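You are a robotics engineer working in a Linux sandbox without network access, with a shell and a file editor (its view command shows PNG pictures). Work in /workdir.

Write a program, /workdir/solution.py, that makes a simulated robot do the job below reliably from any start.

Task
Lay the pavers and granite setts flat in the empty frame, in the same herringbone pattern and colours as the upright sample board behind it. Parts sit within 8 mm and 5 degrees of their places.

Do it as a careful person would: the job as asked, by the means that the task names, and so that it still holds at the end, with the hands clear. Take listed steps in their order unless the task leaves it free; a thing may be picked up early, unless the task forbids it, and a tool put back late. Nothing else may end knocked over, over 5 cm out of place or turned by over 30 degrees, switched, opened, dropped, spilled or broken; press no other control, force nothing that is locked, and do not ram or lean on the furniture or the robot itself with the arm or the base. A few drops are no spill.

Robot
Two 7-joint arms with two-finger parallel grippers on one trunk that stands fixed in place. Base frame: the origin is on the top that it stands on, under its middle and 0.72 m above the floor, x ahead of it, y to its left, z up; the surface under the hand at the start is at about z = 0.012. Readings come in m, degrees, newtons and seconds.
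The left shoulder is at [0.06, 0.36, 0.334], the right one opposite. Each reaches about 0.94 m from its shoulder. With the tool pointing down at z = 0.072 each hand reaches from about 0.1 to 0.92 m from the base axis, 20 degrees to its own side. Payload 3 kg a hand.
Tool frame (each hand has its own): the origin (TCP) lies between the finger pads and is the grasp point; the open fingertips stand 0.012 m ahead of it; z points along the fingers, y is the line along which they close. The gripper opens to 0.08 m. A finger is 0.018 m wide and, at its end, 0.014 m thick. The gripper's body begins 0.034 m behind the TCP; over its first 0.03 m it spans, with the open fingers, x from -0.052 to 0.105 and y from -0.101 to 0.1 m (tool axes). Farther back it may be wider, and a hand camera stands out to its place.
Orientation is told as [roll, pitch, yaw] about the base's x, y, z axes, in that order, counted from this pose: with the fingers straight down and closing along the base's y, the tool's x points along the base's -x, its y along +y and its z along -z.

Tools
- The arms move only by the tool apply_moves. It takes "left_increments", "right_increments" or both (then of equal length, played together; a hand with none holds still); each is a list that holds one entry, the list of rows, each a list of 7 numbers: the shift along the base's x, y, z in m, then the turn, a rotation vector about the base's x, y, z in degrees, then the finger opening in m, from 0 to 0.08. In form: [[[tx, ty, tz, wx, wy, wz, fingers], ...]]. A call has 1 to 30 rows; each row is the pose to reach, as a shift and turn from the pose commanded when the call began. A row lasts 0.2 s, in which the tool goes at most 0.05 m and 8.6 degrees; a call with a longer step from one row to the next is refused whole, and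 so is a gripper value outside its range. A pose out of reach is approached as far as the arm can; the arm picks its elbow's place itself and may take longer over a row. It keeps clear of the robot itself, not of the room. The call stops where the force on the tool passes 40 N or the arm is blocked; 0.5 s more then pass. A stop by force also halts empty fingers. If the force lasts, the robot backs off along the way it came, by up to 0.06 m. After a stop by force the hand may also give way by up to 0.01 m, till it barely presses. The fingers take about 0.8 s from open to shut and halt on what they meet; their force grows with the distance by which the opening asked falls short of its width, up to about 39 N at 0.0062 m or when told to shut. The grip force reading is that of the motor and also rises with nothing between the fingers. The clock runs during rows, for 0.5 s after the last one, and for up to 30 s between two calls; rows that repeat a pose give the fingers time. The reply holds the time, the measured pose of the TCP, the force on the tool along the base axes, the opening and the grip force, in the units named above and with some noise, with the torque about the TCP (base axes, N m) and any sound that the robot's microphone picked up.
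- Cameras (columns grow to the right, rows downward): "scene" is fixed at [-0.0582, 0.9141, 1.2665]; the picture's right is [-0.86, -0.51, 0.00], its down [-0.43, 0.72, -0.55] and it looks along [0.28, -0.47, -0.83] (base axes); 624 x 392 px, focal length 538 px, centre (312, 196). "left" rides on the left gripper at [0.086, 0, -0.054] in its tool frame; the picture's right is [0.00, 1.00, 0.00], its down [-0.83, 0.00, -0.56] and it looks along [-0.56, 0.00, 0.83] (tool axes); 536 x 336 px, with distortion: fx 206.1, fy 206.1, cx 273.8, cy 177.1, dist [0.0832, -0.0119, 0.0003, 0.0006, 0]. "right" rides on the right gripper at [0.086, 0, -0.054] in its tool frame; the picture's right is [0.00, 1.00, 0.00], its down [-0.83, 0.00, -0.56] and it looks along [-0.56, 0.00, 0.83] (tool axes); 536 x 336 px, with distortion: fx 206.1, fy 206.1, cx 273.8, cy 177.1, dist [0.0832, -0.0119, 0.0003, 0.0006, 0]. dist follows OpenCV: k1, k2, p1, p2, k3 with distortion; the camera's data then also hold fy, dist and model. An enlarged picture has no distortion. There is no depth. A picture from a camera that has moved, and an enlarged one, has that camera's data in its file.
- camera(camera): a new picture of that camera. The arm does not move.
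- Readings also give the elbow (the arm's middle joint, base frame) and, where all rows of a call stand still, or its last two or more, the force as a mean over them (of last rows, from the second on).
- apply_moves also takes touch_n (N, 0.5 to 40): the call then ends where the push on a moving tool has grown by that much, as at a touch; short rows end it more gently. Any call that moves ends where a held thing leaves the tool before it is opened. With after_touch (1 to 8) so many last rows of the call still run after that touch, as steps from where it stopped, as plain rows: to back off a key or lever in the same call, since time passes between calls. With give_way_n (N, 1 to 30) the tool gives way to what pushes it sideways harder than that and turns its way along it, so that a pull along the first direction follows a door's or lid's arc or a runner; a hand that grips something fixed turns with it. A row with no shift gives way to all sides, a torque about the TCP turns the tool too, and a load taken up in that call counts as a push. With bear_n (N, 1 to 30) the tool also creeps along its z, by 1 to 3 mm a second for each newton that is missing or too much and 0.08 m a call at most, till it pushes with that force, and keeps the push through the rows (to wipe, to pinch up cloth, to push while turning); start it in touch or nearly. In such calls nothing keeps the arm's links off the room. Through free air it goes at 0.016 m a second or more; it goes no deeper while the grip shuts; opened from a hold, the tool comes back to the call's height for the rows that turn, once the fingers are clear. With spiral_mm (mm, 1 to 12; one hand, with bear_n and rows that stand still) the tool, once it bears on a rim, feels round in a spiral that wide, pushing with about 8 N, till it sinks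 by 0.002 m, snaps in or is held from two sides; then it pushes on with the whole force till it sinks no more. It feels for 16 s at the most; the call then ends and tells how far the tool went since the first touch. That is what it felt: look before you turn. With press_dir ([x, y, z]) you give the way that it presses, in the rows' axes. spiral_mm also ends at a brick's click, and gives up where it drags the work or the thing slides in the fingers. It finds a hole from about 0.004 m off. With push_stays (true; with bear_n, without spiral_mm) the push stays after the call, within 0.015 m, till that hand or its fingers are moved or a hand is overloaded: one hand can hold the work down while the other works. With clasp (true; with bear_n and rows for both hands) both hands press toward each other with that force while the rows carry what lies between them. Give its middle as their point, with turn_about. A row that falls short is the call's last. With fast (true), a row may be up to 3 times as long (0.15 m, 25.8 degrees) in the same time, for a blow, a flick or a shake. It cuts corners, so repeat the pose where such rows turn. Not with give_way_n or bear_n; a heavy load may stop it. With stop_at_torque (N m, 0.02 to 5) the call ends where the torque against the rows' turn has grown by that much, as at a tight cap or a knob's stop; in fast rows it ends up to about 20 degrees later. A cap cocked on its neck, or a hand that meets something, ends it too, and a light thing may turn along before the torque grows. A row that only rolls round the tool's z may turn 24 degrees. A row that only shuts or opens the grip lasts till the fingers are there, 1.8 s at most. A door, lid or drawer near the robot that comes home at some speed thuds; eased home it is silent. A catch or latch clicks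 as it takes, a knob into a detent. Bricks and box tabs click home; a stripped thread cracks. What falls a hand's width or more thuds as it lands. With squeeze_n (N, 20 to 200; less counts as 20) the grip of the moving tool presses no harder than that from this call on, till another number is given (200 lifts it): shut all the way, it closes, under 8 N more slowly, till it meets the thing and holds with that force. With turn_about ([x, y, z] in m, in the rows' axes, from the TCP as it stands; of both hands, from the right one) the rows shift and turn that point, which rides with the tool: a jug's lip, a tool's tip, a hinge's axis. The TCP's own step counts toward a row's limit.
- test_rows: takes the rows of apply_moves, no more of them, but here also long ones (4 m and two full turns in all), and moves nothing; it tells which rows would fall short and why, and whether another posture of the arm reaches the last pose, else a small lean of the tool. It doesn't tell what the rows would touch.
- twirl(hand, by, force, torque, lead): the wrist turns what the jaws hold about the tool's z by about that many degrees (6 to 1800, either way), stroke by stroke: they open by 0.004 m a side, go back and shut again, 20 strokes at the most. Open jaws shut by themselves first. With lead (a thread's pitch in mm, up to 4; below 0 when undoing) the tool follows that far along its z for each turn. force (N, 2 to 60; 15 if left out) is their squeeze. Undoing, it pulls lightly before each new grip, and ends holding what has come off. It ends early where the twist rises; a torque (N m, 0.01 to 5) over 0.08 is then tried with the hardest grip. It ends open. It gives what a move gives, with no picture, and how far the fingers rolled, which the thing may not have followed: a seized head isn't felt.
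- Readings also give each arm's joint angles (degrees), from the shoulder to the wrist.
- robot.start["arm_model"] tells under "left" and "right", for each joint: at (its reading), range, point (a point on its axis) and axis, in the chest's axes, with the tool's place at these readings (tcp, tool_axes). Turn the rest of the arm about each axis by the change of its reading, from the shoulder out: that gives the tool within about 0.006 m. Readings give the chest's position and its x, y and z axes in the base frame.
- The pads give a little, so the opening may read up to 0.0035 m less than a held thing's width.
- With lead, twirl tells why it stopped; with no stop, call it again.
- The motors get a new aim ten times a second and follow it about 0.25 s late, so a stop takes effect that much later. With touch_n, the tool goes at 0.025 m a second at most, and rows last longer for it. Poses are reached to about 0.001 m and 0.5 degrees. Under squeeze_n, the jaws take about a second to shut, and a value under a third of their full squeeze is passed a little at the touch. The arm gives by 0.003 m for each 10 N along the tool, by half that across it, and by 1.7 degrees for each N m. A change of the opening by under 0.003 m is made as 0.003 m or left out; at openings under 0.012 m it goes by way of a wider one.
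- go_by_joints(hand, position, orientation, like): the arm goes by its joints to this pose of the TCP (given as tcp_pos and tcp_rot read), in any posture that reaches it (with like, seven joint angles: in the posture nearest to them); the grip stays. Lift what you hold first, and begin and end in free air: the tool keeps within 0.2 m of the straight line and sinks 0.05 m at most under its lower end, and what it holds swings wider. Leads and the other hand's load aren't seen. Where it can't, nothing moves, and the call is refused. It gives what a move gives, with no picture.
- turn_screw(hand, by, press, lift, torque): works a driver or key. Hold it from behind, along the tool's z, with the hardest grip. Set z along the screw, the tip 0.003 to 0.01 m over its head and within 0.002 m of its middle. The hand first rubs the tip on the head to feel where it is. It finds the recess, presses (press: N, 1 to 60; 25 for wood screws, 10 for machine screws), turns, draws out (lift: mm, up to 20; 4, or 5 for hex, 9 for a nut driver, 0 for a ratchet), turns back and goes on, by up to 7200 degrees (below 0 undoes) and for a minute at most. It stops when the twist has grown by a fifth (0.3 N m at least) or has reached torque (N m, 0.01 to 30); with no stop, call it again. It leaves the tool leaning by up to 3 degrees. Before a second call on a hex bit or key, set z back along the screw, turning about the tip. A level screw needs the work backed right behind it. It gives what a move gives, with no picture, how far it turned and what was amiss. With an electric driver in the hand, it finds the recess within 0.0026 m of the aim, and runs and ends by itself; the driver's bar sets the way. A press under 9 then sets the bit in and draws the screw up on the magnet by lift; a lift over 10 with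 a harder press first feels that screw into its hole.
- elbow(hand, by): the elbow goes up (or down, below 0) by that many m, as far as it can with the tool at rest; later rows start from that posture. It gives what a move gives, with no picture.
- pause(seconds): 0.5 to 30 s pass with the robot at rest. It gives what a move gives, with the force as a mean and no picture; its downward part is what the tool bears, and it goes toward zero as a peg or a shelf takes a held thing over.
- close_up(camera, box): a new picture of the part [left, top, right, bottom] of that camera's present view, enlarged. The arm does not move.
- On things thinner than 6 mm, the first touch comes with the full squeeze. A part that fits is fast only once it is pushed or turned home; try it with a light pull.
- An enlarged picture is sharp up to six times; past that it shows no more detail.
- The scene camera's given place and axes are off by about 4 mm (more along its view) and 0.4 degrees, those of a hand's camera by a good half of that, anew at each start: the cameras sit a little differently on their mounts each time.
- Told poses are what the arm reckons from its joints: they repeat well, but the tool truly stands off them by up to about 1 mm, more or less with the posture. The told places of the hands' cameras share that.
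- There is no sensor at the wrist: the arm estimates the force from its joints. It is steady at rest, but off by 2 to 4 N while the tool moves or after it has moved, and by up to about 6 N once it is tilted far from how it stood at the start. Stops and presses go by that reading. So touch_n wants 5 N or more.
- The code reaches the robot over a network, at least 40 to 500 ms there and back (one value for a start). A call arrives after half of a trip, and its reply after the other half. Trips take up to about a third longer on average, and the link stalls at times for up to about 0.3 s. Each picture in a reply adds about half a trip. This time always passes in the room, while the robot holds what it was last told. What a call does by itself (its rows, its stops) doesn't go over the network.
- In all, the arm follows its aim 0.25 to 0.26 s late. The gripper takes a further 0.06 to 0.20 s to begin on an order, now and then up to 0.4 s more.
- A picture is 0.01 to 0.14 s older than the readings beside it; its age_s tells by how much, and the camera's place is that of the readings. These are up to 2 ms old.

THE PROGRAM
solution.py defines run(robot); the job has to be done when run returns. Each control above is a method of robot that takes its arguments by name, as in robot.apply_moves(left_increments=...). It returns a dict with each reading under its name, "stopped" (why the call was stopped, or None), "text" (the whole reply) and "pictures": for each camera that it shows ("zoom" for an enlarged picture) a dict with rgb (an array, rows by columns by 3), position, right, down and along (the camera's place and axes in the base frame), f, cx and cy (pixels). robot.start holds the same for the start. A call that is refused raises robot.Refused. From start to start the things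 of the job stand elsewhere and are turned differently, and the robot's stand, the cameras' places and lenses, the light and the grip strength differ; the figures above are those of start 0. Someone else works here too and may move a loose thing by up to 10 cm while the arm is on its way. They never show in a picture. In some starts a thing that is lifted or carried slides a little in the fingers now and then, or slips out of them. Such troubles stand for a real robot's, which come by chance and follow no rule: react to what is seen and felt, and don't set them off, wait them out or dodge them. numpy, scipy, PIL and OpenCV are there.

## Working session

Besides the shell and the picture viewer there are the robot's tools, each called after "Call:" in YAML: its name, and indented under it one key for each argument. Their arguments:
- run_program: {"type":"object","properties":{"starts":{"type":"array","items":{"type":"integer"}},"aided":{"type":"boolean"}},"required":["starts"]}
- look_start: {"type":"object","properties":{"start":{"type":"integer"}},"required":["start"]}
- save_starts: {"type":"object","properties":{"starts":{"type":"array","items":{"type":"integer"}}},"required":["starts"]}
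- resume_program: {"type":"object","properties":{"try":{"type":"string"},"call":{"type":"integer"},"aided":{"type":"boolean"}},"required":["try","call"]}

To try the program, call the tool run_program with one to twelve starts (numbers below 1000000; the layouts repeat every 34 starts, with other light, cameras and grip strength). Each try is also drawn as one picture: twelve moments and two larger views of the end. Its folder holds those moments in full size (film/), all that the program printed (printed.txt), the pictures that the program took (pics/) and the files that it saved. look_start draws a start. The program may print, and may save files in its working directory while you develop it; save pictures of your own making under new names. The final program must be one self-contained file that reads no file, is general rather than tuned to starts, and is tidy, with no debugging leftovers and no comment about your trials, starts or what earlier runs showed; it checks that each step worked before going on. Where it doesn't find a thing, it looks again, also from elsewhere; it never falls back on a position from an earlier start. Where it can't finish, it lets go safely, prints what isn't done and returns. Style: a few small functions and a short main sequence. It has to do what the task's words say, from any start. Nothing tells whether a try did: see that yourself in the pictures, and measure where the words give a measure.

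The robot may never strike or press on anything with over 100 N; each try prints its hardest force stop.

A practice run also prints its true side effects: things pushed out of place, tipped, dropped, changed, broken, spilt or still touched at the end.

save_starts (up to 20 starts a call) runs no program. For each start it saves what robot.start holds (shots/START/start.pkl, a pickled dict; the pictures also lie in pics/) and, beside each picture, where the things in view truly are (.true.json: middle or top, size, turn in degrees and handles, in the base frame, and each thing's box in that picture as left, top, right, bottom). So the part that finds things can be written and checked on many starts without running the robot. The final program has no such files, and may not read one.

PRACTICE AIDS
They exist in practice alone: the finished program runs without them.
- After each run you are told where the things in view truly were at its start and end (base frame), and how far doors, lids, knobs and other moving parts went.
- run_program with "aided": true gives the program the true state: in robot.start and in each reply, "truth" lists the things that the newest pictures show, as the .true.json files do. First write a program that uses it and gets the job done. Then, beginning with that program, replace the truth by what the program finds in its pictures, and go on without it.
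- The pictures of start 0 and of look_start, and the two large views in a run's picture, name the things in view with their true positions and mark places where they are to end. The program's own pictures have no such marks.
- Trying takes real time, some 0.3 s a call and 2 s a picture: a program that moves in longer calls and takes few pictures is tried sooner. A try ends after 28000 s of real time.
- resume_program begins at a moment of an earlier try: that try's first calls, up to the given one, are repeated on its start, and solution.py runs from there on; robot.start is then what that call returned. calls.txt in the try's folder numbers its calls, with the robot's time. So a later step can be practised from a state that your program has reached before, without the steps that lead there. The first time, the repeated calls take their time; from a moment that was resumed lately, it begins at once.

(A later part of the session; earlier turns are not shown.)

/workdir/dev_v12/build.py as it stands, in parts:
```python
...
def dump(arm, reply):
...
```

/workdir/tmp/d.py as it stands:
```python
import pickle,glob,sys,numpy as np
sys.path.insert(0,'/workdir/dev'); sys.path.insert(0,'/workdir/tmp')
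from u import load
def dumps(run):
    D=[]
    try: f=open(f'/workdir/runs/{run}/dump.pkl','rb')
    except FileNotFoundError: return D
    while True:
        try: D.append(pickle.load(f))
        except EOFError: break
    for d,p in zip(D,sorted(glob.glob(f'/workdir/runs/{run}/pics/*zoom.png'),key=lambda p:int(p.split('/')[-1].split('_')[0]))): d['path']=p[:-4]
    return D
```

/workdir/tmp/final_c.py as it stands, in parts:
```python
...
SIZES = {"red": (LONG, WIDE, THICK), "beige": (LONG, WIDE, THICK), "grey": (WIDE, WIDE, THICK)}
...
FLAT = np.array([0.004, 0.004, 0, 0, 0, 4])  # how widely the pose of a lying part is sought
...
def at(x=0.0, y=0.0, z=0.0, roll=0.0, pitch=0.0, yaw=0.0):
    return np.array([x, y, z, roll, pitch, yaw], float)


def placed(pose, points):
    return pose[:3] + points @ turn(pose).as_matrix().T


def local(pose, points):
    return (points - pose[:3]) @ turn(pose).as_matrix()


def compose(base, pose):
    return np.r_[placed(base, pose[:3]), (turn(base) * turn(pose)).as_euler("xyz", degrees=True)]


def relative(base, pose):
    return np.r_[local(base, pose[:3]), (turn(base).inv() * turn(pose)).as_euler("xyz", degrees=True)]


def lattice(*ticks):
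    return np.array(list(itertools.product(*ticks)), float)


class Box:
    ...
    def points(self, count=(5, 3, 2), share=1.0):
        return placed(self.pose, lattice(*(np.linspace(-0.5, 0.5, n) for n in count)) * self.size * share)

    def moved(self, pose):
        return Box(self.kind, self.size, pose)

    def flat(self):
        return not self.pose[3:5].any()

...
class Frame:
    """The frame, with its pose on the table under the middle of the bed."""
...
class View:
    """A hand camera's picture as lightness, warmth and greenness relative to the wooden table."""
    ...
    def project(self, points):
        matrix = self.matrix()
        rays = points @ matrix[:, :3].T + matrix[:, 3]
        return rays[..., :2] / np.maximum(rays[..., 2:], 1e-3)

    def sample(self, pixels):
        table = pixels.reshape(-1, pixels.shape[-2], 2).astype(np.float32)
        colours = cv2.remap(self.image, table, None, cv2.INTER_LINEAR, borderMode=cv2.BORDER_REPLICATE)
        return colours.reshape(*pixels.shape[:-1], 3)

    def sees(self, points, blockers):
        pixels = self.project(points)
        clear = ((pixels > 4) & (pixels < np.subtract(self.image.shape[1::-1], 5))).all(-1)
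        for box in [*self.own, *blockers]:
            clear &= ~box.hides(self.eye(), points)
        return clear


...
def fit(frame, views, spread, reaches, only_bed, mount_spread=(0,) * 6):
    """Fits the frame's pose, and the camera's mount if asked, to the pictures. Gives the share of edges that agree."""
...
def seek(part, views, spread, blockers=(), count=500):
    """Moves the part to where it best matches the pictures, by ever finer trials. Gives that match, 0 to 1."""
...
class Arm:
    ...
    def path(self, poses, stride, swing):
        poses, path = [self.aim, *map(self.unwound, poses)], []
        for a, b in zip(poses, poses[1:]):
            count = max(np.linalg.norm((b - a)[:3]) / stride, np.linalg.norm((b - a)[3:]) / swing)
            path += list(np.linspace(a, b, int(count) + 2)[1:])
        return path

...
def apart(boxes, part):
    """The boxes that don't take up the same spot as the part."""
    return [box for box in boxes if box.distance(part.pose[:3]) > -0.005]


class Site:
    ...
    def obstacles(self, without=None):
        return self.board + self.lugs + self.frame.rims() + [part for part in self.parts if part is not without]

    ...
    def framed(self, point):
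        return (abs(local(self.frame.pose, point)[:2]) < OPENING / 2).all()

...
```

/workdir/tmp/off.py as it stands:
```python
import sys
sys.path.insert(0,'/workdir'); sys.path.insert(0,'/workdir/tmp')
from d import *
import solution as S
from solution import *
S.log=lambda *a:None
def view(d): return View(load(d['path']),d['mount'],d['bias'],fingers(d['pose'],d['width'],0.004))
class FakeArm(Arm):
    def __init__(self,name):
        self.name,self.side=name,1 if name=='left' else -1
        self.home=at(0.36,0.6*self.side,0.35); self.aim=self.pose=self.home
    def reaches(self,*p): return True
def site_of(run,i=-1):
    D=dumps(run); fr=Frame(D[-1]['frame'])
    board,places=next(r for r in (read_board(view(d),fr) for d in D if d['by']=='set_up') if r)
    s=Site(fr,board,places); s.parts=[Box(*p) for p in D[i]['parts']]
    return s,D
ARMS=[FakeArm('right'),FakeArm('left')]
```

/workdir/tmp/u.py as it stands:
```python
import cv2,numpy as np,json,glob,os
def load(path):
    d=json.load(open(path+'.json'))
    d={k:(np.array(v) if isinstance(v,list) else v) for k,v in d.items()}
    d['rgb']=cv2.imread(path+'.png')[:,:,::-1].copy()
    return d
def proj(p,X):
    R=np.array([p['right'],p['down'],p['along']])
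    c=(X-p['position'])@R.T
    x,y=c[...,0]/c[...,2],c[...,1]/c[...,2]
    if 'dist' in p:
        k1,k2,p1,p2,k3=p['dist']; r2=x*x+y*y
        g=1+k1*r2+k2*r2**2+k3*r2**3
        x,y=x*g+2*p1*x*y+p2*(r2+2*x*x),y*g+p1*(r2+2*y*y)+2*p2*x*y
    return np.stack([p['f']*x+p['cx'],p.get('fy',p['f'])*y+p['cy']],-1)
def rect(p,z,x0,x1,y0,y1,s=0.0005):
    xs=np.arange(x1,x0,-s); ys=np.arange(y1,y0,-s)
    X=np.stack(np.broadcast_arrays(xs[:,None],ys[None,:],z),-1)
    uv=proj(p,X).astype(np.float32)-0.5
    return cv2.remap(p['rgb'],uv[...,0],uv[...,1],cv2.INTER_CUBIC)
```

```bash
cd /workdir/tmp && nproc && ls ../runs | sed 's/_.*//' | uniq -c | tail -32 | tr '\n' ' ' && cat > f2.py <<'E'
from off import *
import glob,pickle,os
from multiprocessing import Pool
def pairs(run):
    D=dumps(run); out=[]
    for a,b in zip(D,D[1:]):
        if a['by']=='take' and b['by']=='put' and b.get('in_hand') is not None and 'path' in b: out.append((run,a,b))
    return out
runs=[os.path.basename(p) for p in sorted(glob.glob('/workdir/runs/0[234]*_start*')) if int(os.path.basename(p)[:3])>=21]
P=sum([pairs(r) for r in runs],[])
print(len(runs),len(P))
from collections import Counter
print(sorted(Counter((b['kind']=='grey',round(relative(b['in_hand'],at())[4]) if abs(b['in_hand'][5])<1 or 1 else 0) for r,a,b in P).items()))
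print(P[0][2]['in_hand'],P[0][2]['truth'][:2])
pickle.dump(P,open('pairs.pkl','wb'))
E
python3 f2.py
```

```text
2
     12 009       6 010       4 011       2 012       4 013       8 014       1 015       1 016       4 017       1 018       4 019       1 020       8 021       1 022       1 023       1 024       8 025       8 026      12 027       2 028       4 029       8 030       2 031       3 032       4 033       6 034       6 035       1 036       8 037       8 041       6 042      12 043 109 1026
[((False, -27), 5), ((False, -15), 12), ((False, 0), 627), ((False, 15), 16), ((False, 30), 6), ((False, 38), 3), ((True, -27), 3), ((True, -15), 16), ((True, 0), 330), ((True, 15), 4), ((True, 30), 2), ((True, 38), 2)]
[ 0.00e+00  0.00e+00 -1.05e-02  0.00e+00  0.00e+00 -9.00e+01] [{'name': 'granite sett', 'centre': [0.503, 0.304, 0.081], 'size': [0.05, 0.05, 0.03], 'yaw': 0.0, 'tilt': 0, 'foot_top_z': [0.065, 0.096]}, {'name': 'beige paver', 'centre': [0.586, -0.324, 0.015], 'size': [0.102, 0.05, 0.03], 'yaw': -10.0, 'tilt': 0, 'foot_top_z': [0.0, 0.03]}]
```

```bash
cd /workdir/tmp && cat > f3.py <<'E'
from off import *
import pickle,sys
from multiprocessing import Pool
np.set_printoptions(precision=1,suppress=True,linewidth=200)
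P=pickle.load(open('pairs.pkl','rb'))
def faces(view,size,pose):
    eye=local(pose,view.eye()); t=[np.arange(0.004,s-0.004,0.001)-s/2 for s in size]
    x,y=np.meshgrid(t[0],t[1]); top=np.dstack([x,y,0*x+size[2]/2])
    ax=np.argmax(abs(eye[:2])); 
    u,z=np.meshgrid(t[1-ax],t[2]); w=0*u+np.sign(eye[ax])*size[ax]/2
    end=np.dstack([w,u,z] if ax==0 else [u,w,z])
    return top,end
def area(view,pose,f):
    c=view.project(placed(pose,f[[0,0,-1,-1],[0,-1,-1,0]])); return abs(cv2.contourArea(c.astype(np.float32)))
def gr(view,f,pose):
    light=view.sample(view.project(placed(pose,f)))[...,0]
    fine=cv2.GaussianBlur(light,(0,0),0.8)-cv2.GaussianBlur(light,(0,0),3)
    fine=np.tanh(fine/(2*np.median(abs(fine))+1e-6)); return fine/(np.linalg.norm(fine)+1e-6)
def fol(view,F,W,pose,K):
    slid=lambda s: compose(pose,at(s[0]/1000,0,s[1]/1000,pitch=s[2]))
    mis=lambda s: -sum(w*(gr(view,f,slid(s))*k).sum() for f,w,k in zip(F,W,K) if w>0)+0.004*np.linalg.norm(s)
    rough=min(lattice(np.arange(-7.5,8,1.5),np.arange(-15,2,1.5),np.arange(-20,21,2.5)),key=mis)
    b=minimize(mis,rough,method='Nelder-Mead',options={'initial_simplex':rough+np.eye(4,3),'xatol':.05,'fatol':.001})
    return np.r_[b.x,-b.fun*100]
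def true(d,pose):
    T=[t for t in d['truth'] if 'foot_top_z' in t and np.linalg.norm(np.array(t['centre'])-pose[:3])<0.02]
    return (local(pose,np.array(T[0]['centre']))*1e3,(T[0]['foot_top_z'][1]-T[0]['foot_top_z'][0])*1e3) if T else (np.full(3,np.nan),np.nan)
def one(i):
    run,a,b=P[i]; size=np.array(SIZES[b['kind']]); va,vb=view(a),view(b)
    pa,pb=compose(a['pose'],b['in_hand']),compose(b['pose'],b['in_hand'])
    F=faces(va,size,pa); A=np.array([area(va,pa,f) for f in F]); K=[gr(va,f,pa) for f in F]
    eye=local(pa,va.eye()); 
    res=[fol(vb,F,W,pb,K) for W in ((1,0),(0,1),A/A.sum())]
    ta,tb=true(a,pa),true(b,pb)
    return f"{run:14s} {b['kind']:5s} tilt {relative(b['in_hand'],at())[4]:4.0f} eye {eye*1e3} area {A.round()} true {(tb[0]-ta[0])[[0,2]]} h {tb[1]:.0f} top {res[0]} end {res[1]} both {res[2]}"
if __name__=='__main__':
    idx=[i for i,(r,a,b) in enumerate(P) if abs(relative(b['in_hand'],at())[4])>5]
    idx.sort(key=lambda i:(round(relative(P[i][2]['in_hand'],at())[4]),P[i][2]['kind']))
    with Pool(2) as p:
        for l in p.imap(one,idx): print(l,flush=True)
E
OMP_NUM_THREADS=1 timeout 560 python3 f3.py | sed 's/  */ /g'
```

```text
037_start215 beige tilt -27 eye [-113.5 -2.6 20.2] area [1218. 9125.] true [0.2 0.5] h 31 top [-3.9 -0.5 0.8 45.6] end [-0.7 -0.3 0.2 73.5] both [-0.7 -0.6 0.5 70.2]
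037_start249 beige tilt -27 eye [-113.1 -1.2 20.6] area [1324. 9119.] true [1.8 0.3] h 30 top [ 3.2 0.1 -0. 49.4] end [ 0.1 0. 0.3 75.2] both [ 0.1 0.2 0.1 71.9]
041_start353 beige tilt -27 eye [-124.7 2. 21.9] area [1116. 6762.] true [ 0.5 -0.8] h 30 top [ 0.6 -0.5 0.1 48.4] end [ 0.9 -0.4 -0.3 63.8] both [ 0.9 -0.5 -0.1 61.4]
037_start274 grey tilt -27 eye [102.4 2.2 22.8] area [ 776. 6191.] true [-2.3 0.3] h 30 top [-2.7 -1.9 0.6 34. ] end [ 0.4 1.8 2.4 60.9] both [-0.4 0.3 -0.1 57.4]
037_start301 grey tilt -27 eye [ 1.8 108.7 23. ] area [ 661. 5422.] true [-0.9 -0.1] h 30 top [-1. -0. -0.1 75.5] end [-0.9 -0.2 -0. 88. ] both [-0.9 -0.1 -0.1 86.4]
041_start335 grey tilt -27 eye [ 2.7 98.4 19.8] area [ 565. 7120.] true [0. 0.] h 30 top [-0.9 -0.1 -0.3 85.4] end [-1. -0.1 0. 93.9] both [-0.9 -0.1 -0.1 93.2]
029_start60 red tilt -27 eye [-109.5 0.4 24.1] area [2272. 9200.] true [0. 0.3] h 30 top [-0.4 0.4 0.1 61.3] end [ 2. -0.3 0.3 65.8] both [ 1.9 0.2 -0.2 64.3]
030_start64 red tilt -27 eye [123.8 -0.4 25.4] area [1596. 6473.] true [ 3.3 -0.1] h 30 top [ 1.7 0. -0.1 71.4] end [ 2. 0.1 -0.2 64.8] both [ 1.6 0. -0.1 66.1]
021_start42 beige tilt -15 eye [-123.3 0.5 44.6] area [4432. 4791.] true [-0. 0.8] h 31 top [-0. -0.4 -0. 65.1] end [ 0.4 -0.2 -0.3 71.2] both [ 0.2 -0.5 -0. 68. ]
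025_start75 beige tilt -15 eye [110. 2. 41.6] area [5828. 6244.] true [2.6 0.5] h 30 top [ 0.5 0.6 0.3 53.2] end [-0.1 0. -0. 64.9] both [-0.1 0.5 0.4 59.2]
029_start26 beige tilt -15 eye [-121.8 2.2 45.1] area [4616. 4834.] true [0. 0.4] h 30 top [ 0.2 0.1 0. 62.9] end [ 0.1 0.2 -0. 84. ] both [ 0. 0.2 0. 73.7]
029_start60 beige tilt -15 eye [-117.6 0.3 39.2] area [4695. 5960.] true [ 0.3 -2.6] h 38 top [-1.1 -1.7 4.4 57.7] end [-0.5 0.8 1. 74.2] both [-2.4 -1.5 4.5 65.6]
033_start6 beige tilt -15 eye [-122.8 1.8 40.8] area [4232. 5277.] true [nan nan] h nan top [ 0.1 0.7 0.2 55.7] end [-0.1 0.2 1. 70.7] both [ 2.7 0.1 -0. 55.4]
037_start283 beige tilt -15 eye [-110.8 -1.1 44.5] area [6025. 5707.] true [-0.9 0.2] h 31 top [-0.1 -0.1 -0. 94.9] end [ 0. -0. -0.2 70.7] both [-0.6 -0. 0. 83. ]
042_start12 beige tilt -15 eye [-97.3 1.5 43.1] area [8742. 7212.] true [nan nan] h nan top [-0.3 -0.2 -0. 79.3] end [ 0.1 -0.2 -0.4 81.9] both [ 0. -0.3 -0.1 80.3]
042_start12 beige tilt -15 eye [-98.4 -2.2 44.2] area [8524. 6876.] true [nan nan] h nan top [-0.1 0.3 0.1 68.2] end [ 0.2 0.3 -0. 86.7] both [ 0.2 0.2 0. 76.4]
042_start4 beige tilt -15 eye [-96.3 -1.5 40.1] area [8721. 8070.] true [0.1 0.1] h 33 top [-0.5 -0.3 0.6 32.9] end [ 0.1 -0.1 -0.2 89.2] both [ 0. -0.4 0.4 59.6]
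042_start9 beige tilt -15 eye [-117.3 -0.9 41.6] area [4920. 5614.] true [nan nan] h nan top [ 0.1 0. -0.1 72.2] end [-0.2 -0. 0.1 79.2] both [-0.1 0. -0.1 75.9]
021_start42 grey tilt -15 eye [ -2.3 -93.5 41.7] area [3205. 5424.] true [-0.5 0.1] h 30 top [-0.3 -0.2 -0. 80.9] end [-0.3 -0.1 0. 76. ] both [-0.3 -0.1 -0.1 77.8]
021_start51 grey tilt -15 eye [ 0.6 -103. 40.1] area [2443. 4926.] true [-0.7 0.3] h 30 top [-0.2 0.2 -0. 77.3] end [-0.3 0.1 0.1 84.7] both [-0.3 0.2 -0. 82.1]
025_start36 grey tilt -15 eye [ -0.1 -101.8 40. ] area [2516. 5030.] true [-0.3 -3.1] h 33 top [-0.6 -2.4 1.5 31.1] end [-0.2 -0.8 0.9 42.5] both [-0.2 -1.4 0.1 35.3]
025_start85 grey tilt -15 eye [92.7 1.1 40. ] area [3096. 5711.] true [ 0.7 -0.8] h 31 top [ 0.1 -0.1 0. 56.4] end [-0.6 -0.1 0.2 89.6] both [-0.6 -0.3 0.1 77.9]
028_start27 grey tilt -15 eye [ -0.9 -96.5 41.2] area [2917. 5247.] true [ 0. -0.1] h 30 top [-0.4 0.2 0. 84. ] end [-0.4 0.2 0.3 91.7] both [-0.4 0.2 0.1 88.8]
029_start26 grey tilt -15 eye [ -1.1 -91.1 40.2] area [3331. 5818.] true [-0.1 0.8] h 31 top [-0.1 -0. 0.1 61.8] end [-0.4 -0.2 0.1 83.4] both [-0.4 -0.1 0.1 75.2]
029_start60 grey tilt -15 eye [ -1.4 -99.7 43.7] area [2788. 4732.] true [0.1 0.1] h 30 top [-0.4 0.1 0.2 58.1] end [-0.5 -0.5 0.5 76.2] both [-0.4 -0.2 -0.1 66.6]
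029_start94 grey tilt -15 eye [ -2.1 -95.8 42.7] area [3057. 5121.] true [-0.8 0.2] h 31 top [ 0.4 -0.3 0.1 68.8] end [ 0.2 -0.2 -0.2 71.7] both [ 0.2 -0.3 0.1 70.5]
030_start128 grey tilt -15 eye [ 0.8 -99.2 40.9] area [2747. 5126.] true [ 0.4 -4.1] h 31 top [-0.2 -3.9 0.3 60.6] end [-0.5 -3.5 0.3 75.8] both [-0.4 -3.9 0.2 70.2]
030_start61 grey tilt -15 eye [ -0.2 -92.2 40.5] area [3261. 5686.] true [ 0.5 -0.2] h 30 top [-0.1 -0.2 -0.1 79.9] end [-0.1 -0.3 0.1 90. ] both [-0.1 -0.2 -0. 86.3]
032_start162 grey tilt -15 eye [ -0.2 -96.9 44.1] area [3039. 4888.] true [ 0.8 -0.5] h 30 top [-0.2 -0.2 -0.1 81.1] end [-0.3 -0.5 -0.2 80.8] both [-0.3 -0.3 -0. 80.4]
032_start196 grey tilt -15 eye [ -0.5 -97.1 41.8] area [2905. 5136.] true [-0.5 0.3] h 30 top [-0.4 -0.1 0.1 63.7] end [-0.5 -0.8 -0.3 67.2] both [-0.4 -0.1 0.2 64.3]
032_start26 grey tilt -15 eye [ -1.7 -90.9 40.5] area [3378. 5801.] true [ 0.2 -0.9] h 30 top [-0.4 -0.6 0.1 65.5] end [-0.5 -0.7 0.2 89.5] both [-0.4 -0.6 0.1 80.4]
037_start128 grey tilt -15 eye [ 0.8 -98.4 41.1] area [2813. 5158.] true [ 0.2 -5.6] h 31 top [-0.3 -5.5 0.3 52.4] end [-0.1 -5.3 -0. 80.5] both [-0.1 -5.4 0.1 69.9]
037_start314 grey tilt -15 eye [ 3.2 -93.9 38.4] area [3000. 5852.] true [-1.1 -0.1] h 30 top [ 0.7 0.5 0.1 65.9] end [ 0.4 0.4 0.1 71.5] both [ 0.5 0.4 0.1 69.2]
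041_start357 grey tilt -15 eye [97.4 -1.8 40.4] area [2747. 5295.] true [-0.3 -0.2] h 30 top [ 0.1 0.1 -0.4 63.9] end [-0.3 0.2 0.2 77.5] both [-0.3 0. -0.3 72.8]
030_start64 red tilt -15 eye [-97.1 1. 41.1] area [8605. 7722.] true [ 1.2 -0.2] h 30 top [ 2.9 0.1 -0.4 66.3] end [ 0.5 0.7 0.1 65.7] both [ 0.6 0.7 -0. 66.7]
042_start9 red tilt -15 eye [92.7 0.6 41.3] area [9559. 8186.] true [-0.1 0.3] h 35 top [-1. 0.5 0.2 65.7] end [-0.8 0.4 -0.1 94.4] both [-0.8 0.6 0.2 78.8]
021_start34 beige tilt 15 eye [44.5 -0.6 92.5] area [20920. 410.] true [-1.3 -0.1] h 30 top [-1.2 -0.1 -0.4 79.6] end [-1.7 1.2 0.7 83.7] both [-1.2 -0.1 -0.4 79.7]
025_start46 beige tilt 15 eye [-54.2 0.3 84.6] area [22239. 238.] true [-0.3 0.4] h 31 top [ 0. -0.7 -0.3 62.6] end [-0. -1.7 -2.1 43.1] both [-0. -0.7 -0.3 62.2]
030_start55 beige tilt 15 eye [66.5 -0.6 84.3] area [19016. 1009.] true [ 0.6 -3.1] h 31 top [ 0.9 -3. 0. 64. ] end [ 0.3 -8. -1.7 65.9] both [ 1. -2.9 -0.2 64. ]
037_start283 beige tilt 15 eye [53.6 3.5 83.7] area [22548. 203.] true [ 0. -1.9] h 35 top [ 0.7 -2.2 2.1 70.3] end [ 2.9 2.2 4.8 59.2] both [ 0.4 -2.6 2.5 69.8]
041_start337 beige tilt 15 eye [-67.2 0.3 88.2] area [17785. 917.] true [ 0.3 -0.3] h 30 top [-0. -0.4 -0.1 76.3] end [-0.2 0.2 0.3 54.1] both [ 0.1 -0.5 -0.1 75.1]
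041_start356 beige tilt 15 eye [44.7 0.4 85.8] area [24126. 505.] true [-2.1 0.4] h 30 top [-1.2 -0.1 0.5 64.6] end [-1.1 2.3 1.5 78. ] both [-1. 0.2 0.2 64.9]
042_start12 beige tilt 15 eye [-68.3 1.3 86.8] area [18069. 1014.] true [nan nan] h nan top [ 0.3 -0.3 -0.2 72.2] end [ 0.3 -0.2 0.5 70.4] both [ 0.5 -0.5 -0.2 71.9]
042_start12 beige tilt 15 eye [66.5 -0.4 86.7] area [18248. 926.] true [nan nan] h nan top [ 1.5 -1.7 0.5 38.3] end [ 1.7 -2.2 -0.6 42.3] both [ 1.6 -1.6 0.4 38.4]
042_start12 beige tilt 15 eye [-55.9 1.7 86.7] area [20879. 332.] true [nan nan] h nan top [ 0.2 0.3 0.2 59.8] end [ 1.7 2.2 2.7 37.4] both [ 0.2 0.3 0.2 59.1]
042_start15 beige tilt 15 eye [-67.9 0.1 88.9] area [17392. 928.] true [-0.2 0.3] h 31 top [-0.2 -0.1 -0. 86.7] end [-0.3 -0.2 0.1 81.2] both [-0.3 -0. 0.1 86.3]
042_start19 beige tilt 15 eye [40.1 3.4 78.4] area [30598. 1241.] true [nan nan] h nan top [-1.3 -0.1 -0.2 54.7] end [-0.8 -0.3 0.1 79.1] both [-1. 0.3 -0.8 55.2]
021_start49 grey tilt 15 eye [-68. -1.9 88.5] area [7357. 1813.] true [0.2 0.4] h 30 top [ 0.3 0.5 -0. 64.8] end [ 0. 0.4 0.3 85.8] both [-0.2 0.9 0.3 68.7]
025_start83 grey tilt 15 eye [-69.7 -1.7 83.4] area [7939. 2157.] true [ 0.2 -5.3] h 30 top [ 0. -4.7 0.6 52.7] end [ 0.2 -5.3 1.4 77. ] both [-0.1 -4.7 0.9 57.7]
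030_start58 grey tilt 15 eye [-69.6 -1.4 82.6] area [8032. 2203.] true [-0.5 -3.5] h 31 top [-1.4 -3.6 0.7 76.3] end [-0.3 -4.3 -0.9 80.5] both [-1. -4. 0.6 76.9]
042_start15 grey tilt 15 eye [-61.6 0.3 80.3] area [9251. 2125.] true [nan nan] h nan top [-0.9 -2.4 0. 64.5] end [-0.1 -2. -2.5 92.1] both [ 0.4 -3.4 -1.5 68. ]
030_start55 red tilt 15 eye [-68.1 -0.7 85.9] area [18379. 1033.] true [-0.3 -0. ] h 30 top [ 0. 0.3 -0.1 51.7] end [ 2.8 2. 2.4 31.7] both [-0.1 0.5 -0. 50.1]
033_start6 red tilt 15 eye [-66.1 0.2 85.5] area [18992. 941.] true [-0.6 -0.4] h 31 top [-0.7 -0.1 -0.1 60.9] end [-0.9 3.5 -2.2 75.3] both [-0.6 -0.1 -0.1 61.3]
037_start274 red tilt 15 eye [-67. -0.7 87.5] area [18098. 929.] true [-0.8 0.3] h 30 top [-1.1 0.4 -0.4 65.6] end [-2.8 -8.9 9.6 50.1] both [-0.8 0.2 -0.6 63.3]
042_start4 red tilt 15 eye [54.3 2.1 83.4] area [22543. 259.] true [ 2.5 -0.1] h 30 top [ 0.9 -0.4 0.1 56.2] end [ 1.5 -12.7 -0.2 42.8] both [ 0.6 -0.7 0.3 55.6]
042_start9 red tilt 15 eye [-69.6 -0.6 93.3] area [15782. 871.] true [-1.6 0.3] h 31 top [-1.1 -0.5 -0.6 67. ] end [-1.3 -0.3 -0.9 48.5] both [-1.3 -0.3 -0.5 65.9]
021_start51 beige tilt 30 eye [ 20.7 2.4 108.6] area [19027. 993.] true [-1.6 0.8] h 30 top [-0.8 -0.1 -0.1 35.9] end [-1.2 3.7 2.8 71.7] both [-0.7 0.2 -0.3 37.3]
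037_start283 beige tilt 30 eye [32.8 3.1 98.2] area [23216. 797.] true [1.5 0.4] h 31 top [ 0.2 -0. 0.3 58.1] end [ 0.5 -3.1 -1. 72. ] both [ 0.1 -0.1 0.4 58.4]
037_start290 beige tilt 30 eye [22.3 1.6 98. ] area [23903. 1292.] true [-1.1 -0.1] h 30 top [-0. -0.1 -0.1 56.3] end [-0.1 0.3 0.4 83.4] both [-0. -0.1 -0. 57.7]
041_start283 beige tilt 30 eye [ 46.1 0.3 104.5] area [19441. 174.] true [-0.7 -0.4] h 31 top [-0.1 -0.3 -0.2 54.6] end [-0.2 -0.3 0. 95.7] both [-0.1 -0.4 -0.1 54.9]
021_start34 grey tilt 30 eye [-45. -0.3 102.2] area [9142. 712.] true [0.2 0.4] h 30 top [-0.5 -0.1 -0.3 71.9] end [-7.7 -5.5 7.1 58.9] both [-0.1 -0.4 -1.4 67.7]
025_start36 grey tilt 30 eye [-47.1 -0.6 95.9] area [10336. 947.] true [-0. -0.1] h 30 top [ 0.4 0.4 -0.4 69. ] end [ 0.3 0.6 -0.3 79.9] both [ 0.2 0.6 -0.3 69.9]
042_start15 red tilt 30 eye [-46.4 0.2 104.1] area [19665. 161.] true [ 2.7 -0.6] h 31 top [ 0.8 0. 0.4 41.9] end [ 0.9 1.3 1. 82.4] both [ 0.9 -0.2 0.1 42.3]
042_start19 red tilt 30 eye [-44.4 -1.3 97.6] area [22879. 285.] true [nan nan] h nan top [-0.4 -0.8 0.5 40.9] end [-0.1 0.4 -1.9 81.8] both [-0.4 -0.8 0.5 41.3]
025_start85 beige tilt 38 eye [ -7.1 -1.4 106.4] area [21189. 1325.] true [-0.6 -0.2] h 31 top [ 0.3 -0.4 0.6 81. ] end [ 0.2 -0.2 0. 93.2] both [ 0.3 -0.4 0.6 81.8]
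037_start283 beige tilt 38 eye [ 7.9 3.6 103.8] area [22576. 1402.] true [ 1.2 -0.2] h 30 top [ 0.5 -0.3 -0.8 81.8] end [ 0.9 -0.4 0.6 93.7] both [ 0.4 -0.3 -0.4 82.5]
028_start27 grey tilt 38 eye [ 1.5 27.8 106.3] area [9782. 91.] true [0.9 0.2] h 30 top [ 0.6 0.9 -1.6 79.9] end [ 0.5 1.7 -0.6 95.1] both [ 0.6 0.9 -1.7 80. ]
033_start0 grey tilt 38 eye [-33.8 -2.6 102.8] area [10695. 327.] true [ 1.2 -0.1] h 30 top [-0.1 -0.1 -0.1 82.8] end [-0.1 -1.1 -0.4 56.7] both [-0.1 0. -0.1 82. ]
032_start196 red tilt 38 eye [ 20.6 -1.1 114.1] area [18525. 766.] true [ 0.7 -0.5] h 31 top [-0.1 -0.5 -1. 59.5] end [-0.3 0. -0.5 88.9] both [-0.1 -0.6 -0.8 60.6]
```

```bash
cd /workdir/tmp && cat > f4.py <<'E'
from off import *
import glob,time
np.set_printoptions(precision=1,suppress=True,linewidth=200)
R='/workdir/runs/043_start410/pics/'
def pic(n): return load(R+f'{n:03d}_zoom')
# calibrate offline
def cal(ns,start):
    mount=np.zeros(6); V=[View(pic(n),mount,np.zeros(3),[]) for n in ns]; fr=Frame(start); fits=[]
    spread=np.array([0.001,0.001,0.0025,0.002,0.002,0.002])
    for g in np.random.normal(size=(4,6))*spread:
        fr.pose,mount[:]=start,g
        fit(fr,V,2*FLAT,(0.012,0.006,0.003)*3,True,spread)
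        fits.append((fit(fr,V,2*FLAT,(0.003,0.002),False,spread),fr.pose,mount.copy()))
    return max(fits,key=lambda f:f[0])
import pickle,os
if not os.path.exists('c410.pkl'):
    pickle.dump((cal((10,13,15,18,21),at(0.425,0.15)),cal((31,33,36,38,41),at(0.425,0.15))),open('c410.pkl','wb'))
r,l=pickle.load(open('c410.pkl','rb')); print(r,l)
V={511:View(pic(511),l[2],(l[1]-r[1])[:3],[]),516:View(pic(516),r[2],np.zeros(3),[]),518:View(pic(518),r[2],np.zeros(3),[])}
MM=np.array([1e3,1e3,1e3,1,1,1])
for name,p0 in (('lean',at(0.349,-0.004,0.027)),('flat',at(0.451,-0.005,0.027)),('flat',at(0.504,-0.004,0.027))):
  for vs in ([511],[516],[518],[516,518],[511,516,518]):
    a=Box('grey',SIZES['grey'],p0); t=time.time(); sa=seek(a,[V[v] for v in vs],FLAT); t1=time.time()-t
    b=Box('grey',SIZES['grey'],p0); sb=seek(b,[V[v] for v in vs],np.array([.004,.004,.004,8,8,4]),count=1500)
    print(name,vs,'flat %.2f'%sa,(a.pose-p0)*MM,'free %.2f'%sb,(b.pose-p0)*MM,'%.2f s'%t1)
E
python3 f4.py
```

```text
(np.float64(0.9553571428571429), array([0.4, 0.2, 0. , 0. , 0. , 0. ]), array([-0.,  0., -0.,  0.,  0., -0.])) (np.float64(0.9642857142857143), array([ 0.4,  0.2,  0. ,  0. ,  0. , -0.2]), array([-0.,  0., -0., -0., -0.,  0.]))
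lean [511] flat 0.64 [-4.6  1.3  0.   0.   0.  -1.7] free 0.85 [ -9.4   2.4   4.4   4.8 -15.5   0.2] 0.04 s
lean [516] flat 0.64 [-1.7 -1.3  0.   0.   0.   3.8] free 0.76 [-5.   1.6  6.5 -1.1 18.4 -2. ] 0.04 s
lean [518] flat 0.70 [-0.7  0.9  0.   0.   0.   2.1] free 0.74 [-3.1  5.6 15.3  4.7  2.9  0.6] 0.04 s
lean [516, 518] flat 0.63 [-1.   1.4  0.   0.   0.  -0.5] free 0.75 [-4.9  2.7  8.2  0.1 19.4 -2.1] 0.07 s
lean [511, 516, 518] flat 0.58 [-1.7  0.6  0.   0.   0.   0.5] free 0.73 [-4.7  1.5  6.3 -0.2 17.7 -2.4] 0.11 s
flat [511] flat 0.84 [-0.7 -0.3  0.   0.   0.  -0.6] free 0.84 [-0.4 -0.5 -0.2 -0.6 -0.2 -1.2] 0.04 s
flat [516] flat 0.84 [ 0.2  0.9  0.   0.   0.  -0.5] free 0.85 [-1.7  3.8  5.4 -6.8  3.4 -2.1] 0.04 s
flat [518] flat 0.83 [ 0.3  1.3  0.   0.   0.  -0.5] free 0.83 [-4.3  4.6 12.5 -4.2  6.6 -1.4] 0.04 s
flat [516, 518] flat 0.84 [ 0.3  1.1  0.   0.   0.  -0.5] free 0.84 [ 0.1  1.6  0.8  0.1  0.2 -0.8] 0.08 s
flat [511, 516, 518] flat 0.81 [-0.2  0.5  0.   0.   0.  -0.9] free 0.83 [ 0.5  0.2 -0.7 -0.6 -0.2 -1.1] 0.10 s
flat [511] flat 0.83 [ 0.3 -0.5  0.   0.   0.   0.2] free 0.84 [-0.5 -0.5 -0.3  0.1 -3.5  0.3] 0.04 s
flat [516] flat 0.81 [-1.   0.8  0.   0.   0.   0.1] free 0.81 [-4.1  4.4  6.2 -5.3  2.7 -1.7] 0.04 s
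flat [518] flat 0.81 [-0.6  1.2  0.   0.   0.  -0. ] free 0.81 [ 0.7  0.6 -2.7  0.6 -0.9 -0. ] 0.04 s
flat [516, 518] flat 0.81 [-0.8  0.8  0.   0.   0.   0.4] free 0.81 [-1.1  1.   0.2  0.2  0.3  0.4] 0.07 s
flat [511, 516, 518] flat 0.80 [-0.6  0.4  0.   0.   0.   0.6] free 0.80 [ 0.4 -0.  -1.4 -0.2 -2.2  1.1] 0.10 s
```

```bash
cd /workdir/tmp && cat > f5.py <<'E'
from off import *
import glob,os,pickle,random
from multiprocessing import Pool
np.set_printoptions(precision=1,suppress=True,linewidth=200)
KIND={'r':'red','b':'beige','g':'grey'}
MM=np.array([1e3,1e3,1e3,1,1,1])
def one(run):
    try: s,D=site_of(run)
    except Exception as e: return []
    out=[]; rnd=random.Random(1)
    ds=[d for d in D if d['by'] in('check','survey','approach') and 'path' in d and d['truth']]
    for d in rnd.sample(ds,min(len(ds),14)):
        v=view(d); s.parts=[Box(*p) for p in d['parts']]
        T=[t for t in d['truth'] if 'foot_top_z' in t and t['name'].split()[-1] in('paver','sett')]
        for part in s.parts:
            if not (s.framed(part.pose[:3]) and part.flat()): continue
            t=[t for t in T if np.linalg.norm(np.array(t['centre'])-part.pose[:3])<0.012]
            if not t: continue
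            blk=apart(s.obstacles(),part)
            if v.sees(part.points()[1::2],blk).mean()<=0.75 or np.linalg.norm(v.eye()-part.pose[:3])>0.4: continue
            if rnd.random()<0.4 and t[0]['centre'][2]<0.028: continue
            a=part.moved(part.pose); sa=seek(a,[v],FLAT,blk)
            b=a.moved(a.pose); sb=seek(b,[v],np.array([.004,.004,.004,8,8,4]),blk,count=1000)
            out.append((run,d['path'][-8:],d['by'],part.kind,np.linalg.norm(v.eye()-part.pose[:3]),t[0]['centre'][2],sa,sb,(b.pose-a.pose)*MM))
    return out
if __name__=='__main__':
    runs=[os.path.basename(p) for p in sorted(glob.glob('/workdir/runs/0[234]*_start*')) if int(os.path.basename(p)[:3]) in (25,30,33,37,41,42)]
    with Pool(2) as p: R=sum(p.map(one,runs,1),[])
    pickle.dump(R,open('f5.pkl','wb')); print(len(R))
    for r in sorted(R,key=lambda r:r[6]-r[7])[:45]: print(*r[:4],'dist %.2f z %.3f flat %.2f free %.2f'%r[4:8],r[8])
    print('true raised:')
    for r in R:
        if r[5]>0.028: print(*r[:4],'dist %.2f z %.3f flat %.2f free %.2f'%r[4:8],r[8])
E
OMP_NUM_THREADS=1 timeout 570 python3 f5.py
```

```text
547
042_start1 700_zoom check red dist 0.24 z 0.027 flat 0.40 free 0.70 [ -1.9  -4.2   9.2  -1.  -14.9   3.5]
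037_start215 335_zoom check beige dist 0.16 z 0.034 flat 0.55 free 0.83 [-0.1  1.2  8.9 -0.8 -8.2  1.3]
037_start215 381_zoom check beige dist 0.20 z 0.034 flat 0.39 free 0.67 [  0.6   5.3   6.7   0.3 -10.1   5.3]
037_start215 381_zoom check red dist 0.27 z 0.027 flat 0.56 free 0.74 [-0.8 -6.9  3.9  6.9 -4.  -0.9]
033_start3 901_zoom check beige dist 0.18 z 0.027 flat 0.34 free 0.49 [ 3.9  7.3 -6.9 12.  10.1  3.1]
041_start283 469_zoom check beige dist 0.26 z 0.027 flat 0.11 free 0.24 [-3.2 -0.7 15.1 -6.5 13.4 -7.6]
041_start283 289_zoom check red dist 0.18 z 0.027 flat 0.77 free 0.86 [ 0.1  4.5  0.8 -0.1 -6.3 -0.4]
037_start301 451_zoom check beige dist 0.37 z 0.027 flat 0.50 free 0.58 [ 0.2  0.4  0.3  0.7 -1.2 -0.6]
037_start283 640_zoom check red dist 0.18 z 0.027 flat 0.81 free 0.89 [ 0.9  6.6  5.1  0.7 -2.7  1. ]
037_start301 451_zoom check red dist 0.31 z 0.027 flat 0.65 free 0.72 [-5.3 -3.3  2.5 -0.8 -1.3  0.7]
041_start341 292_zoom check red dist 0.18 z 0.027 flat 0.76 free 0.83 [ 0.6  5.9  4.9  0.5 -2.   0.7]
033_start9 404_zoom survey red dist 0.34 z 0.027 flat 0.73 free 0.79 [ -0.9  -1.8   8.5  -0.5 -11.6   1.4]
033_start9 361_zoom survey red dist 0.33 z 0.027 flat 0.73 free 0.80 [ 0.1 -0.9 10.8  0.  -6.3 -0.7]
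030_start61 258_zoom approach red dist 0.33 z 0.027 flat 0.68 free 0.74 [-12.2   1.3   4.8  -1.9   0.3   0.6]
041_start283 469_zoom check beige dist 0.24 z 0.027 flat 0.81 free 0.87 [ 3.2  5.9 -4.6  4.9 -3.7 -2.5]
041_start283 469_zoom check red dist 0.20 z 0.027 flat 0.72 free 0.77 [-0.  -2.1  0.4  1.4  3.5 -1.4]
041_start335 462_zoom check red dist 0.30 z 0.027 flat 0.72 free 0.77 [-2.4  0.6  0.5 -1.9 -0.8  2.2]
033_start3 931_zoom check beige dist 0.34 z 0.027 flat 0.57 free 0.62 [-2.5  8.1  3.5 -1.9  1.3 -2.4]
033_start9 302_zoom check red dist 0.22 z 0.027 flat 0.72 free 0.78 [ 0.3 -0.9 -2.9 -1.1  4.3 -0.4]
033_start9 305_zoom check red dist 0.22 z 0.027 flat 0.72 free 0.77 [-1.7  3.3  4.3  7.2  5.6 -6.7]
041_start337 402_zoom approach grey dist 0.37 z 0.027 flat 0.73 free 0.78 [  2.5   0.5   2.7 -32.    0.7   0.5]
037_start283 988_zoom check red dist 0.22 z 0.027 flat 0.81 free 0.86 [-2.1 -0.5  6.   1.4 -1.2 -0.7]
041_start335 368_zoom approach red dist 0.36 z 0.027 flat 0.70 free 0.75 [-10.9   4.2   4.4  -1.4   0.7   0.2]
037_start274 293_zoom approach red dist 0.36 z 0.027 flat 0.71 free 0.76 [-9.3  0.6  3.7 -1.6 -0.3  0.8]
030_start128 493_zoom check red dist 0.29 z 0.027 flat 0.80 free 0.85 [-1.1 -5.   3.6  1.   0.  -0.3]
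037_start249 287_zoom approach red dist 0.29 z 0.027 flat 0.70 free 0.75 [-4.8  0.2 -2.3 19.  -0.7 -0.4]
041_start356 291_zoom check red dist 0.18 z 0.027 flat 0.76 free 0.81 [ 1.5 -5.7  5.5 -2.5 -1.1  0.4]
025_start47 547_zoom check red dist 0.18 z 0.027 flat 0.82 free 0.86 [ 0.8 -5.2  5.5  1.2 -4.7  0. ]
030_start128 493_zoom check red dist 0.18 z 0.027 flat 0.84 free 0.88 [-0.2 -8.3 10.5  0.4 -0.1  0.2]
042_start1 700_zoom check red dist 0.35 z 0.027 flat 0.73 free 0.77 [-0.  -1.5 -0.1  0.3 -1.3  0.2]
033_start3 486_zoom check beige dist 0.25 z 0.027 flat 0.83 free 0.87 [ 0.1  1.6  3.9  0.8 -3.7  0.6]
041_start357 323_zoom check grey dist 0.27 z 0.027 flat 0.81 free 0.85 [-6.4 -0.9  7.   3.8  0.1 -0.6]
042_start9 480_zoom approach grey dist 0.38 z 0.027 flat 0.70 free 0.75 [-5.5 -7.1  4.1  0.7 -0.9 -0. ]
042_start4 619_zoom check red dist 0.17 z 0.027 flat 0.83 free 0.87 [ 0.9  3.1  5.8 -0.1 -0.4  0.4]
041_start357 501_zoom check red dist 0.32 z 0.027 flat 0.72 free 0.76 [-3.7 -4.   1.8  1.8  0.8  3.2]
025_start83 525_zoom check red dist 0.18 z 0.027 flat 0.84 free 0.87 [ 1.3  3.9  5.8  2.  -1.4  0.1]
037_start274 484_zoom check red dist 0.30 z 0.027 flat 0.72 free 0.76 [ 0.9  9.4  2.3  0.5 -8.   1.3]
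030_start55 442_zoom check red dist 0.26 z 0.027 flat 0.83 free 0.87 [-4.9  1.1  6.2  0.3  1.3  0.2]
030_start54 391_zoom approach red dist 0.20 z 0.027 flat 0.81 free 0.85 [ 0.5 13.  -0.2 -5.1 -2.2  0.9]
030_start58 300_zoom check grey dist 0.34 z 0.027 flat 0.63 free 0.67 [-3.7 -3.8  3.8  1.1 -0.8 -0.4]
025_start85 399_zoom check beige dist 0.36 z 0.027 flat 0.77 free 0.81 [ 0.8  3.3 -1.4 -0.4 -0.3 -0.9]
037_start283 640_zoom check beige dist 0.19 z 0.027 flat 0.85 free 0.89 [-3.4  4.   6.8 -5.8  3.7 -2.3]
033_start9 385_zoom survey red dist 0.36 z 0.027 flat 0.77 free 0.80 [ 1.5  1.7  8.1 -8.8 -0.5  0.4]
037_start314 332_zoom check grey dist 0.20 z 0.027 flat 0.80 free 0.84 [-4.4  2.7  5.3 -1.2 -2.  -1.3]
042_start1 518_zoom check beige dist 0.30 z 0.027 flat 0.80 free 0.84 [ 4.4  0.4  1.2  1.3 -5.1  0.3]
true raised:
037_start215 381_zoom check beige dist 0.20 z 0.034 flat 0.39 free 0.67 [  0.6   5.3   6.7   0.3 -10.1   5.3]
037_start215 335_zoom check beige dist 0.16 z 0.034 flat 0.55 free 0.83 [-0.1  1.2  8.9 -0.8 -8.2  1.3]
```

```bash
cd /workdir && python3 - <<'E'
import sys; sys.path.insert(0,'tmp')
from d import *
import os
# every logged moment with a part raised in the frame and not in a hand
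for run in sorted(os.path.basename(p) for p in glob.glob('runs/0[234]*_start*')):
    if int(run[:3])<21 or int(run[:3]) in (33,42): continue
    last=None
    for d in dumps(run):
        if d['by'] not in('check','survey','approach'): continue
        for t in d['truth']:
            if 'foot_top_z' in t and t['name'].split()[-1] in('paver','sett') and 0.0285<t['centre'][2]<0.07:
                k=(t['name'],tuple(np.round(t['centre'],3)))
                if k!=last: print(run,d.get('path','')[-8:],d['by'],t['name'],t['centre'],t['yaw'],t['foot_top_z'])
                last=k
E
grep -nE "CHOOSE|MOVE|PUT|lost|held|lower|STOP|SLIP|MISS" runs/037_start215/log.txt | sed -n '/PUT.*left 7/,/PUT.*left 3/p' | cut -c1-230 | head -60
```

```text
037_start215 335_zoom check beige paver [0.48, -0.054, 0.034] -177.0 [0.012, 0.056]
037_start215 364_zoom check beige paver [0.479, -0.054, 0.034] -178.0 [0.012, 0.056]
037_start215 381_zoom check beige paver [0.479, -0.052, 0.034] -180.0 [0.012, 0.056]
041_start283 469_zoom check red paver [0.409, 0.181, 0.057] 39.0 [0.042, 0.072]
376:PUT beige [1.222 -0.7573 0 0 0 -0.1418] True left 7
377:CHOOSE carry right beige [0.5436 -0.1892 0.015 0 0 0.3069] grip [-0.0245 0 -0.0105 0 0 0] 0.064 0.92 to [0.4262 -0.0007 0.027 0 0 0.1134]
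378:MOVE layings
390:  held 0 [-0.3177 0 -0.1147 0 0.4242 0] TRUE [-0.   0.8 -0.8  0.1] t0
391:  lower [-5 -7] 0.019000000000000003
403:PUT beige [-0.3823 -0.3483 0 0 0 -0.3728] True left 6
404:CHOOSE carry right beige [0.2874 0.4535 0.015 0 0 126.7] grip [0.0061 0 -0.0149 0 27 0] 0.064 2.93 to [0.4761 -0.052 0.027 0 0 0.1134]
405:MOVE layings
417:  held 0 [-3.899 0 -0.5458 -0 0.8069 -0] TRUE [-4.3  0.2 -1.1 -0.1] t0
418:  lower [0 -6] 0.021500000000000002
428:PUT beige [2.73 -2.594 0 0 0 0.8897] True left 5
429:CHOOSE carry right grey [0.2718 0.1707 0.015 0 0 -22.85] grip [0.006 0 -0.0105 0 0 0] 0.064 0.23 to [0.5022 -0.1034 0.027 0 0 0.1134]
430:MOVE layings
443:  held 0 [0.414 -0 0.4446 0 -0.1919 0] TRUE [ 0.6  0.5 -0.4  0. ] t0
444:  lower [0 -7] 0.0195
446:  right to [0.4958 -0.1024 0.0566 0 0.1919 0.1134] 0 err [-0.2329 -7.296 8.323 0.3 -0.2919 0.0866] w 0.0498 [-2.5, -0.5, -2.2] STOP 6 (right hand): the force on the tool changed by as much as was asked; the  580.8
449:  held 0 [-0.212 0 -0.1703 -0 -0.1453 0] TRUE [-0.2 -0.1 -0.6  0. ] t0
450:  lower [0 -7] 0.019000000000000003
452:  right to [0.4965 -0.1024 0.0567 0 0.1453 0.1134] 0 err [0.8478 -8.298 8.615 0.1 0.0547 0.0866] w 0.0498 [-1.9, 0.4, 0.0] STOP 6 (right hand): the force on the tool changed by as much as was asked; the  587.5
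455:  held 0 [-0.062 0 -0.3232 0 -0.0373 0] TRUE [-0.1 -0.1 -0.9  0.6] t0
456:  lower [0 0] 0.001
471:PUT grey [-230.9 274.3 -12 0 0 -22.89] True left 6
472:CHOOSE shove right beige [0.4779 -0.0526 0.027 0 0 4.347] grip [0.034 0 -0.0175 0 0 -90] 0.066 -5.94 to [0.4761 -0.052 0.027 0 0 0.1134]
473:MOVE nudges
486:  lost beige [0.4783 -0.0566 0.027 0 0 -6.059] 0.49 TRUE [-0.7 -4.6 -7.  -6.1] t8
500:MISSING [] []
501:PUT beige [2.163 -4.597 0 0 0 -6.173] False left 6
502:CHOOSE drag right beige [0.4792 -0.0515 0.0335 -0.1333 -8.525 0.5202] grip [0 0 -0.0275 0 0 -90] 0.014 0.87 to [0.4392 -0.0715 0.0335 -0.1333 -8.525 0.5202]
503:MOVE shifts
510:  right to [0.4761 -0.0513 0.0548 -8.525 0.1318 90.12] 0.014 err [-0.9809 0.1677 6.488 -0.0751 -0.1318 -0.0178] w 0.0139 [-0.9, -0.5, 1.6] STOP 11 (right hand): the force on the tool changed by as much as was asked; the 675.5
517:  lost beige [0.449 -0.0687 0.0335 -0.1333 -8.525 10.07] 0.43 
535:MISSING [] []
536:PUT beige [9.677 2.632 -1.444 1.408 -0.1384 9.448] False left 5
538:CHOOSE carry left grey [0.275 -0.1081 0.015 0 0 -11.91] grip [0 0 -0.0105 0 0 0] 0.064 1.0 to [0.5022 -0.1034 0.027 0 0 0.1134]
539:MOVE layings
553:  held 0 [-0.2934 0 0.2783 -0 -0.0744 0] TRUE [-0.7  1.2 -0.1  0.1] t0
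554:  lower [0 -4] 0.0195
564:PUT grey [-0.3945 -0.3128 0 0 0 -0.7931] True left 4
566:CHOOSE carry right grey [0.2708 0.1704 0.015 0 0 -22.77] grip [-0.006 0 -0.0105 0 0 -180] 0.064 0.23 to [0.452 -0.1035 0.027 0 0 -179.9]
567:MOVE layings
582:  held 0 [0.1286 0 0.1437 -0 -0.0034 -0] TRUE [-0.1  0.7  0.4  0.3] t0
583:  lower [-6 -5] 0.0195
595:PUT grey [-0.0578 -1.349 0 0 0 -0.2494] True left 3
```

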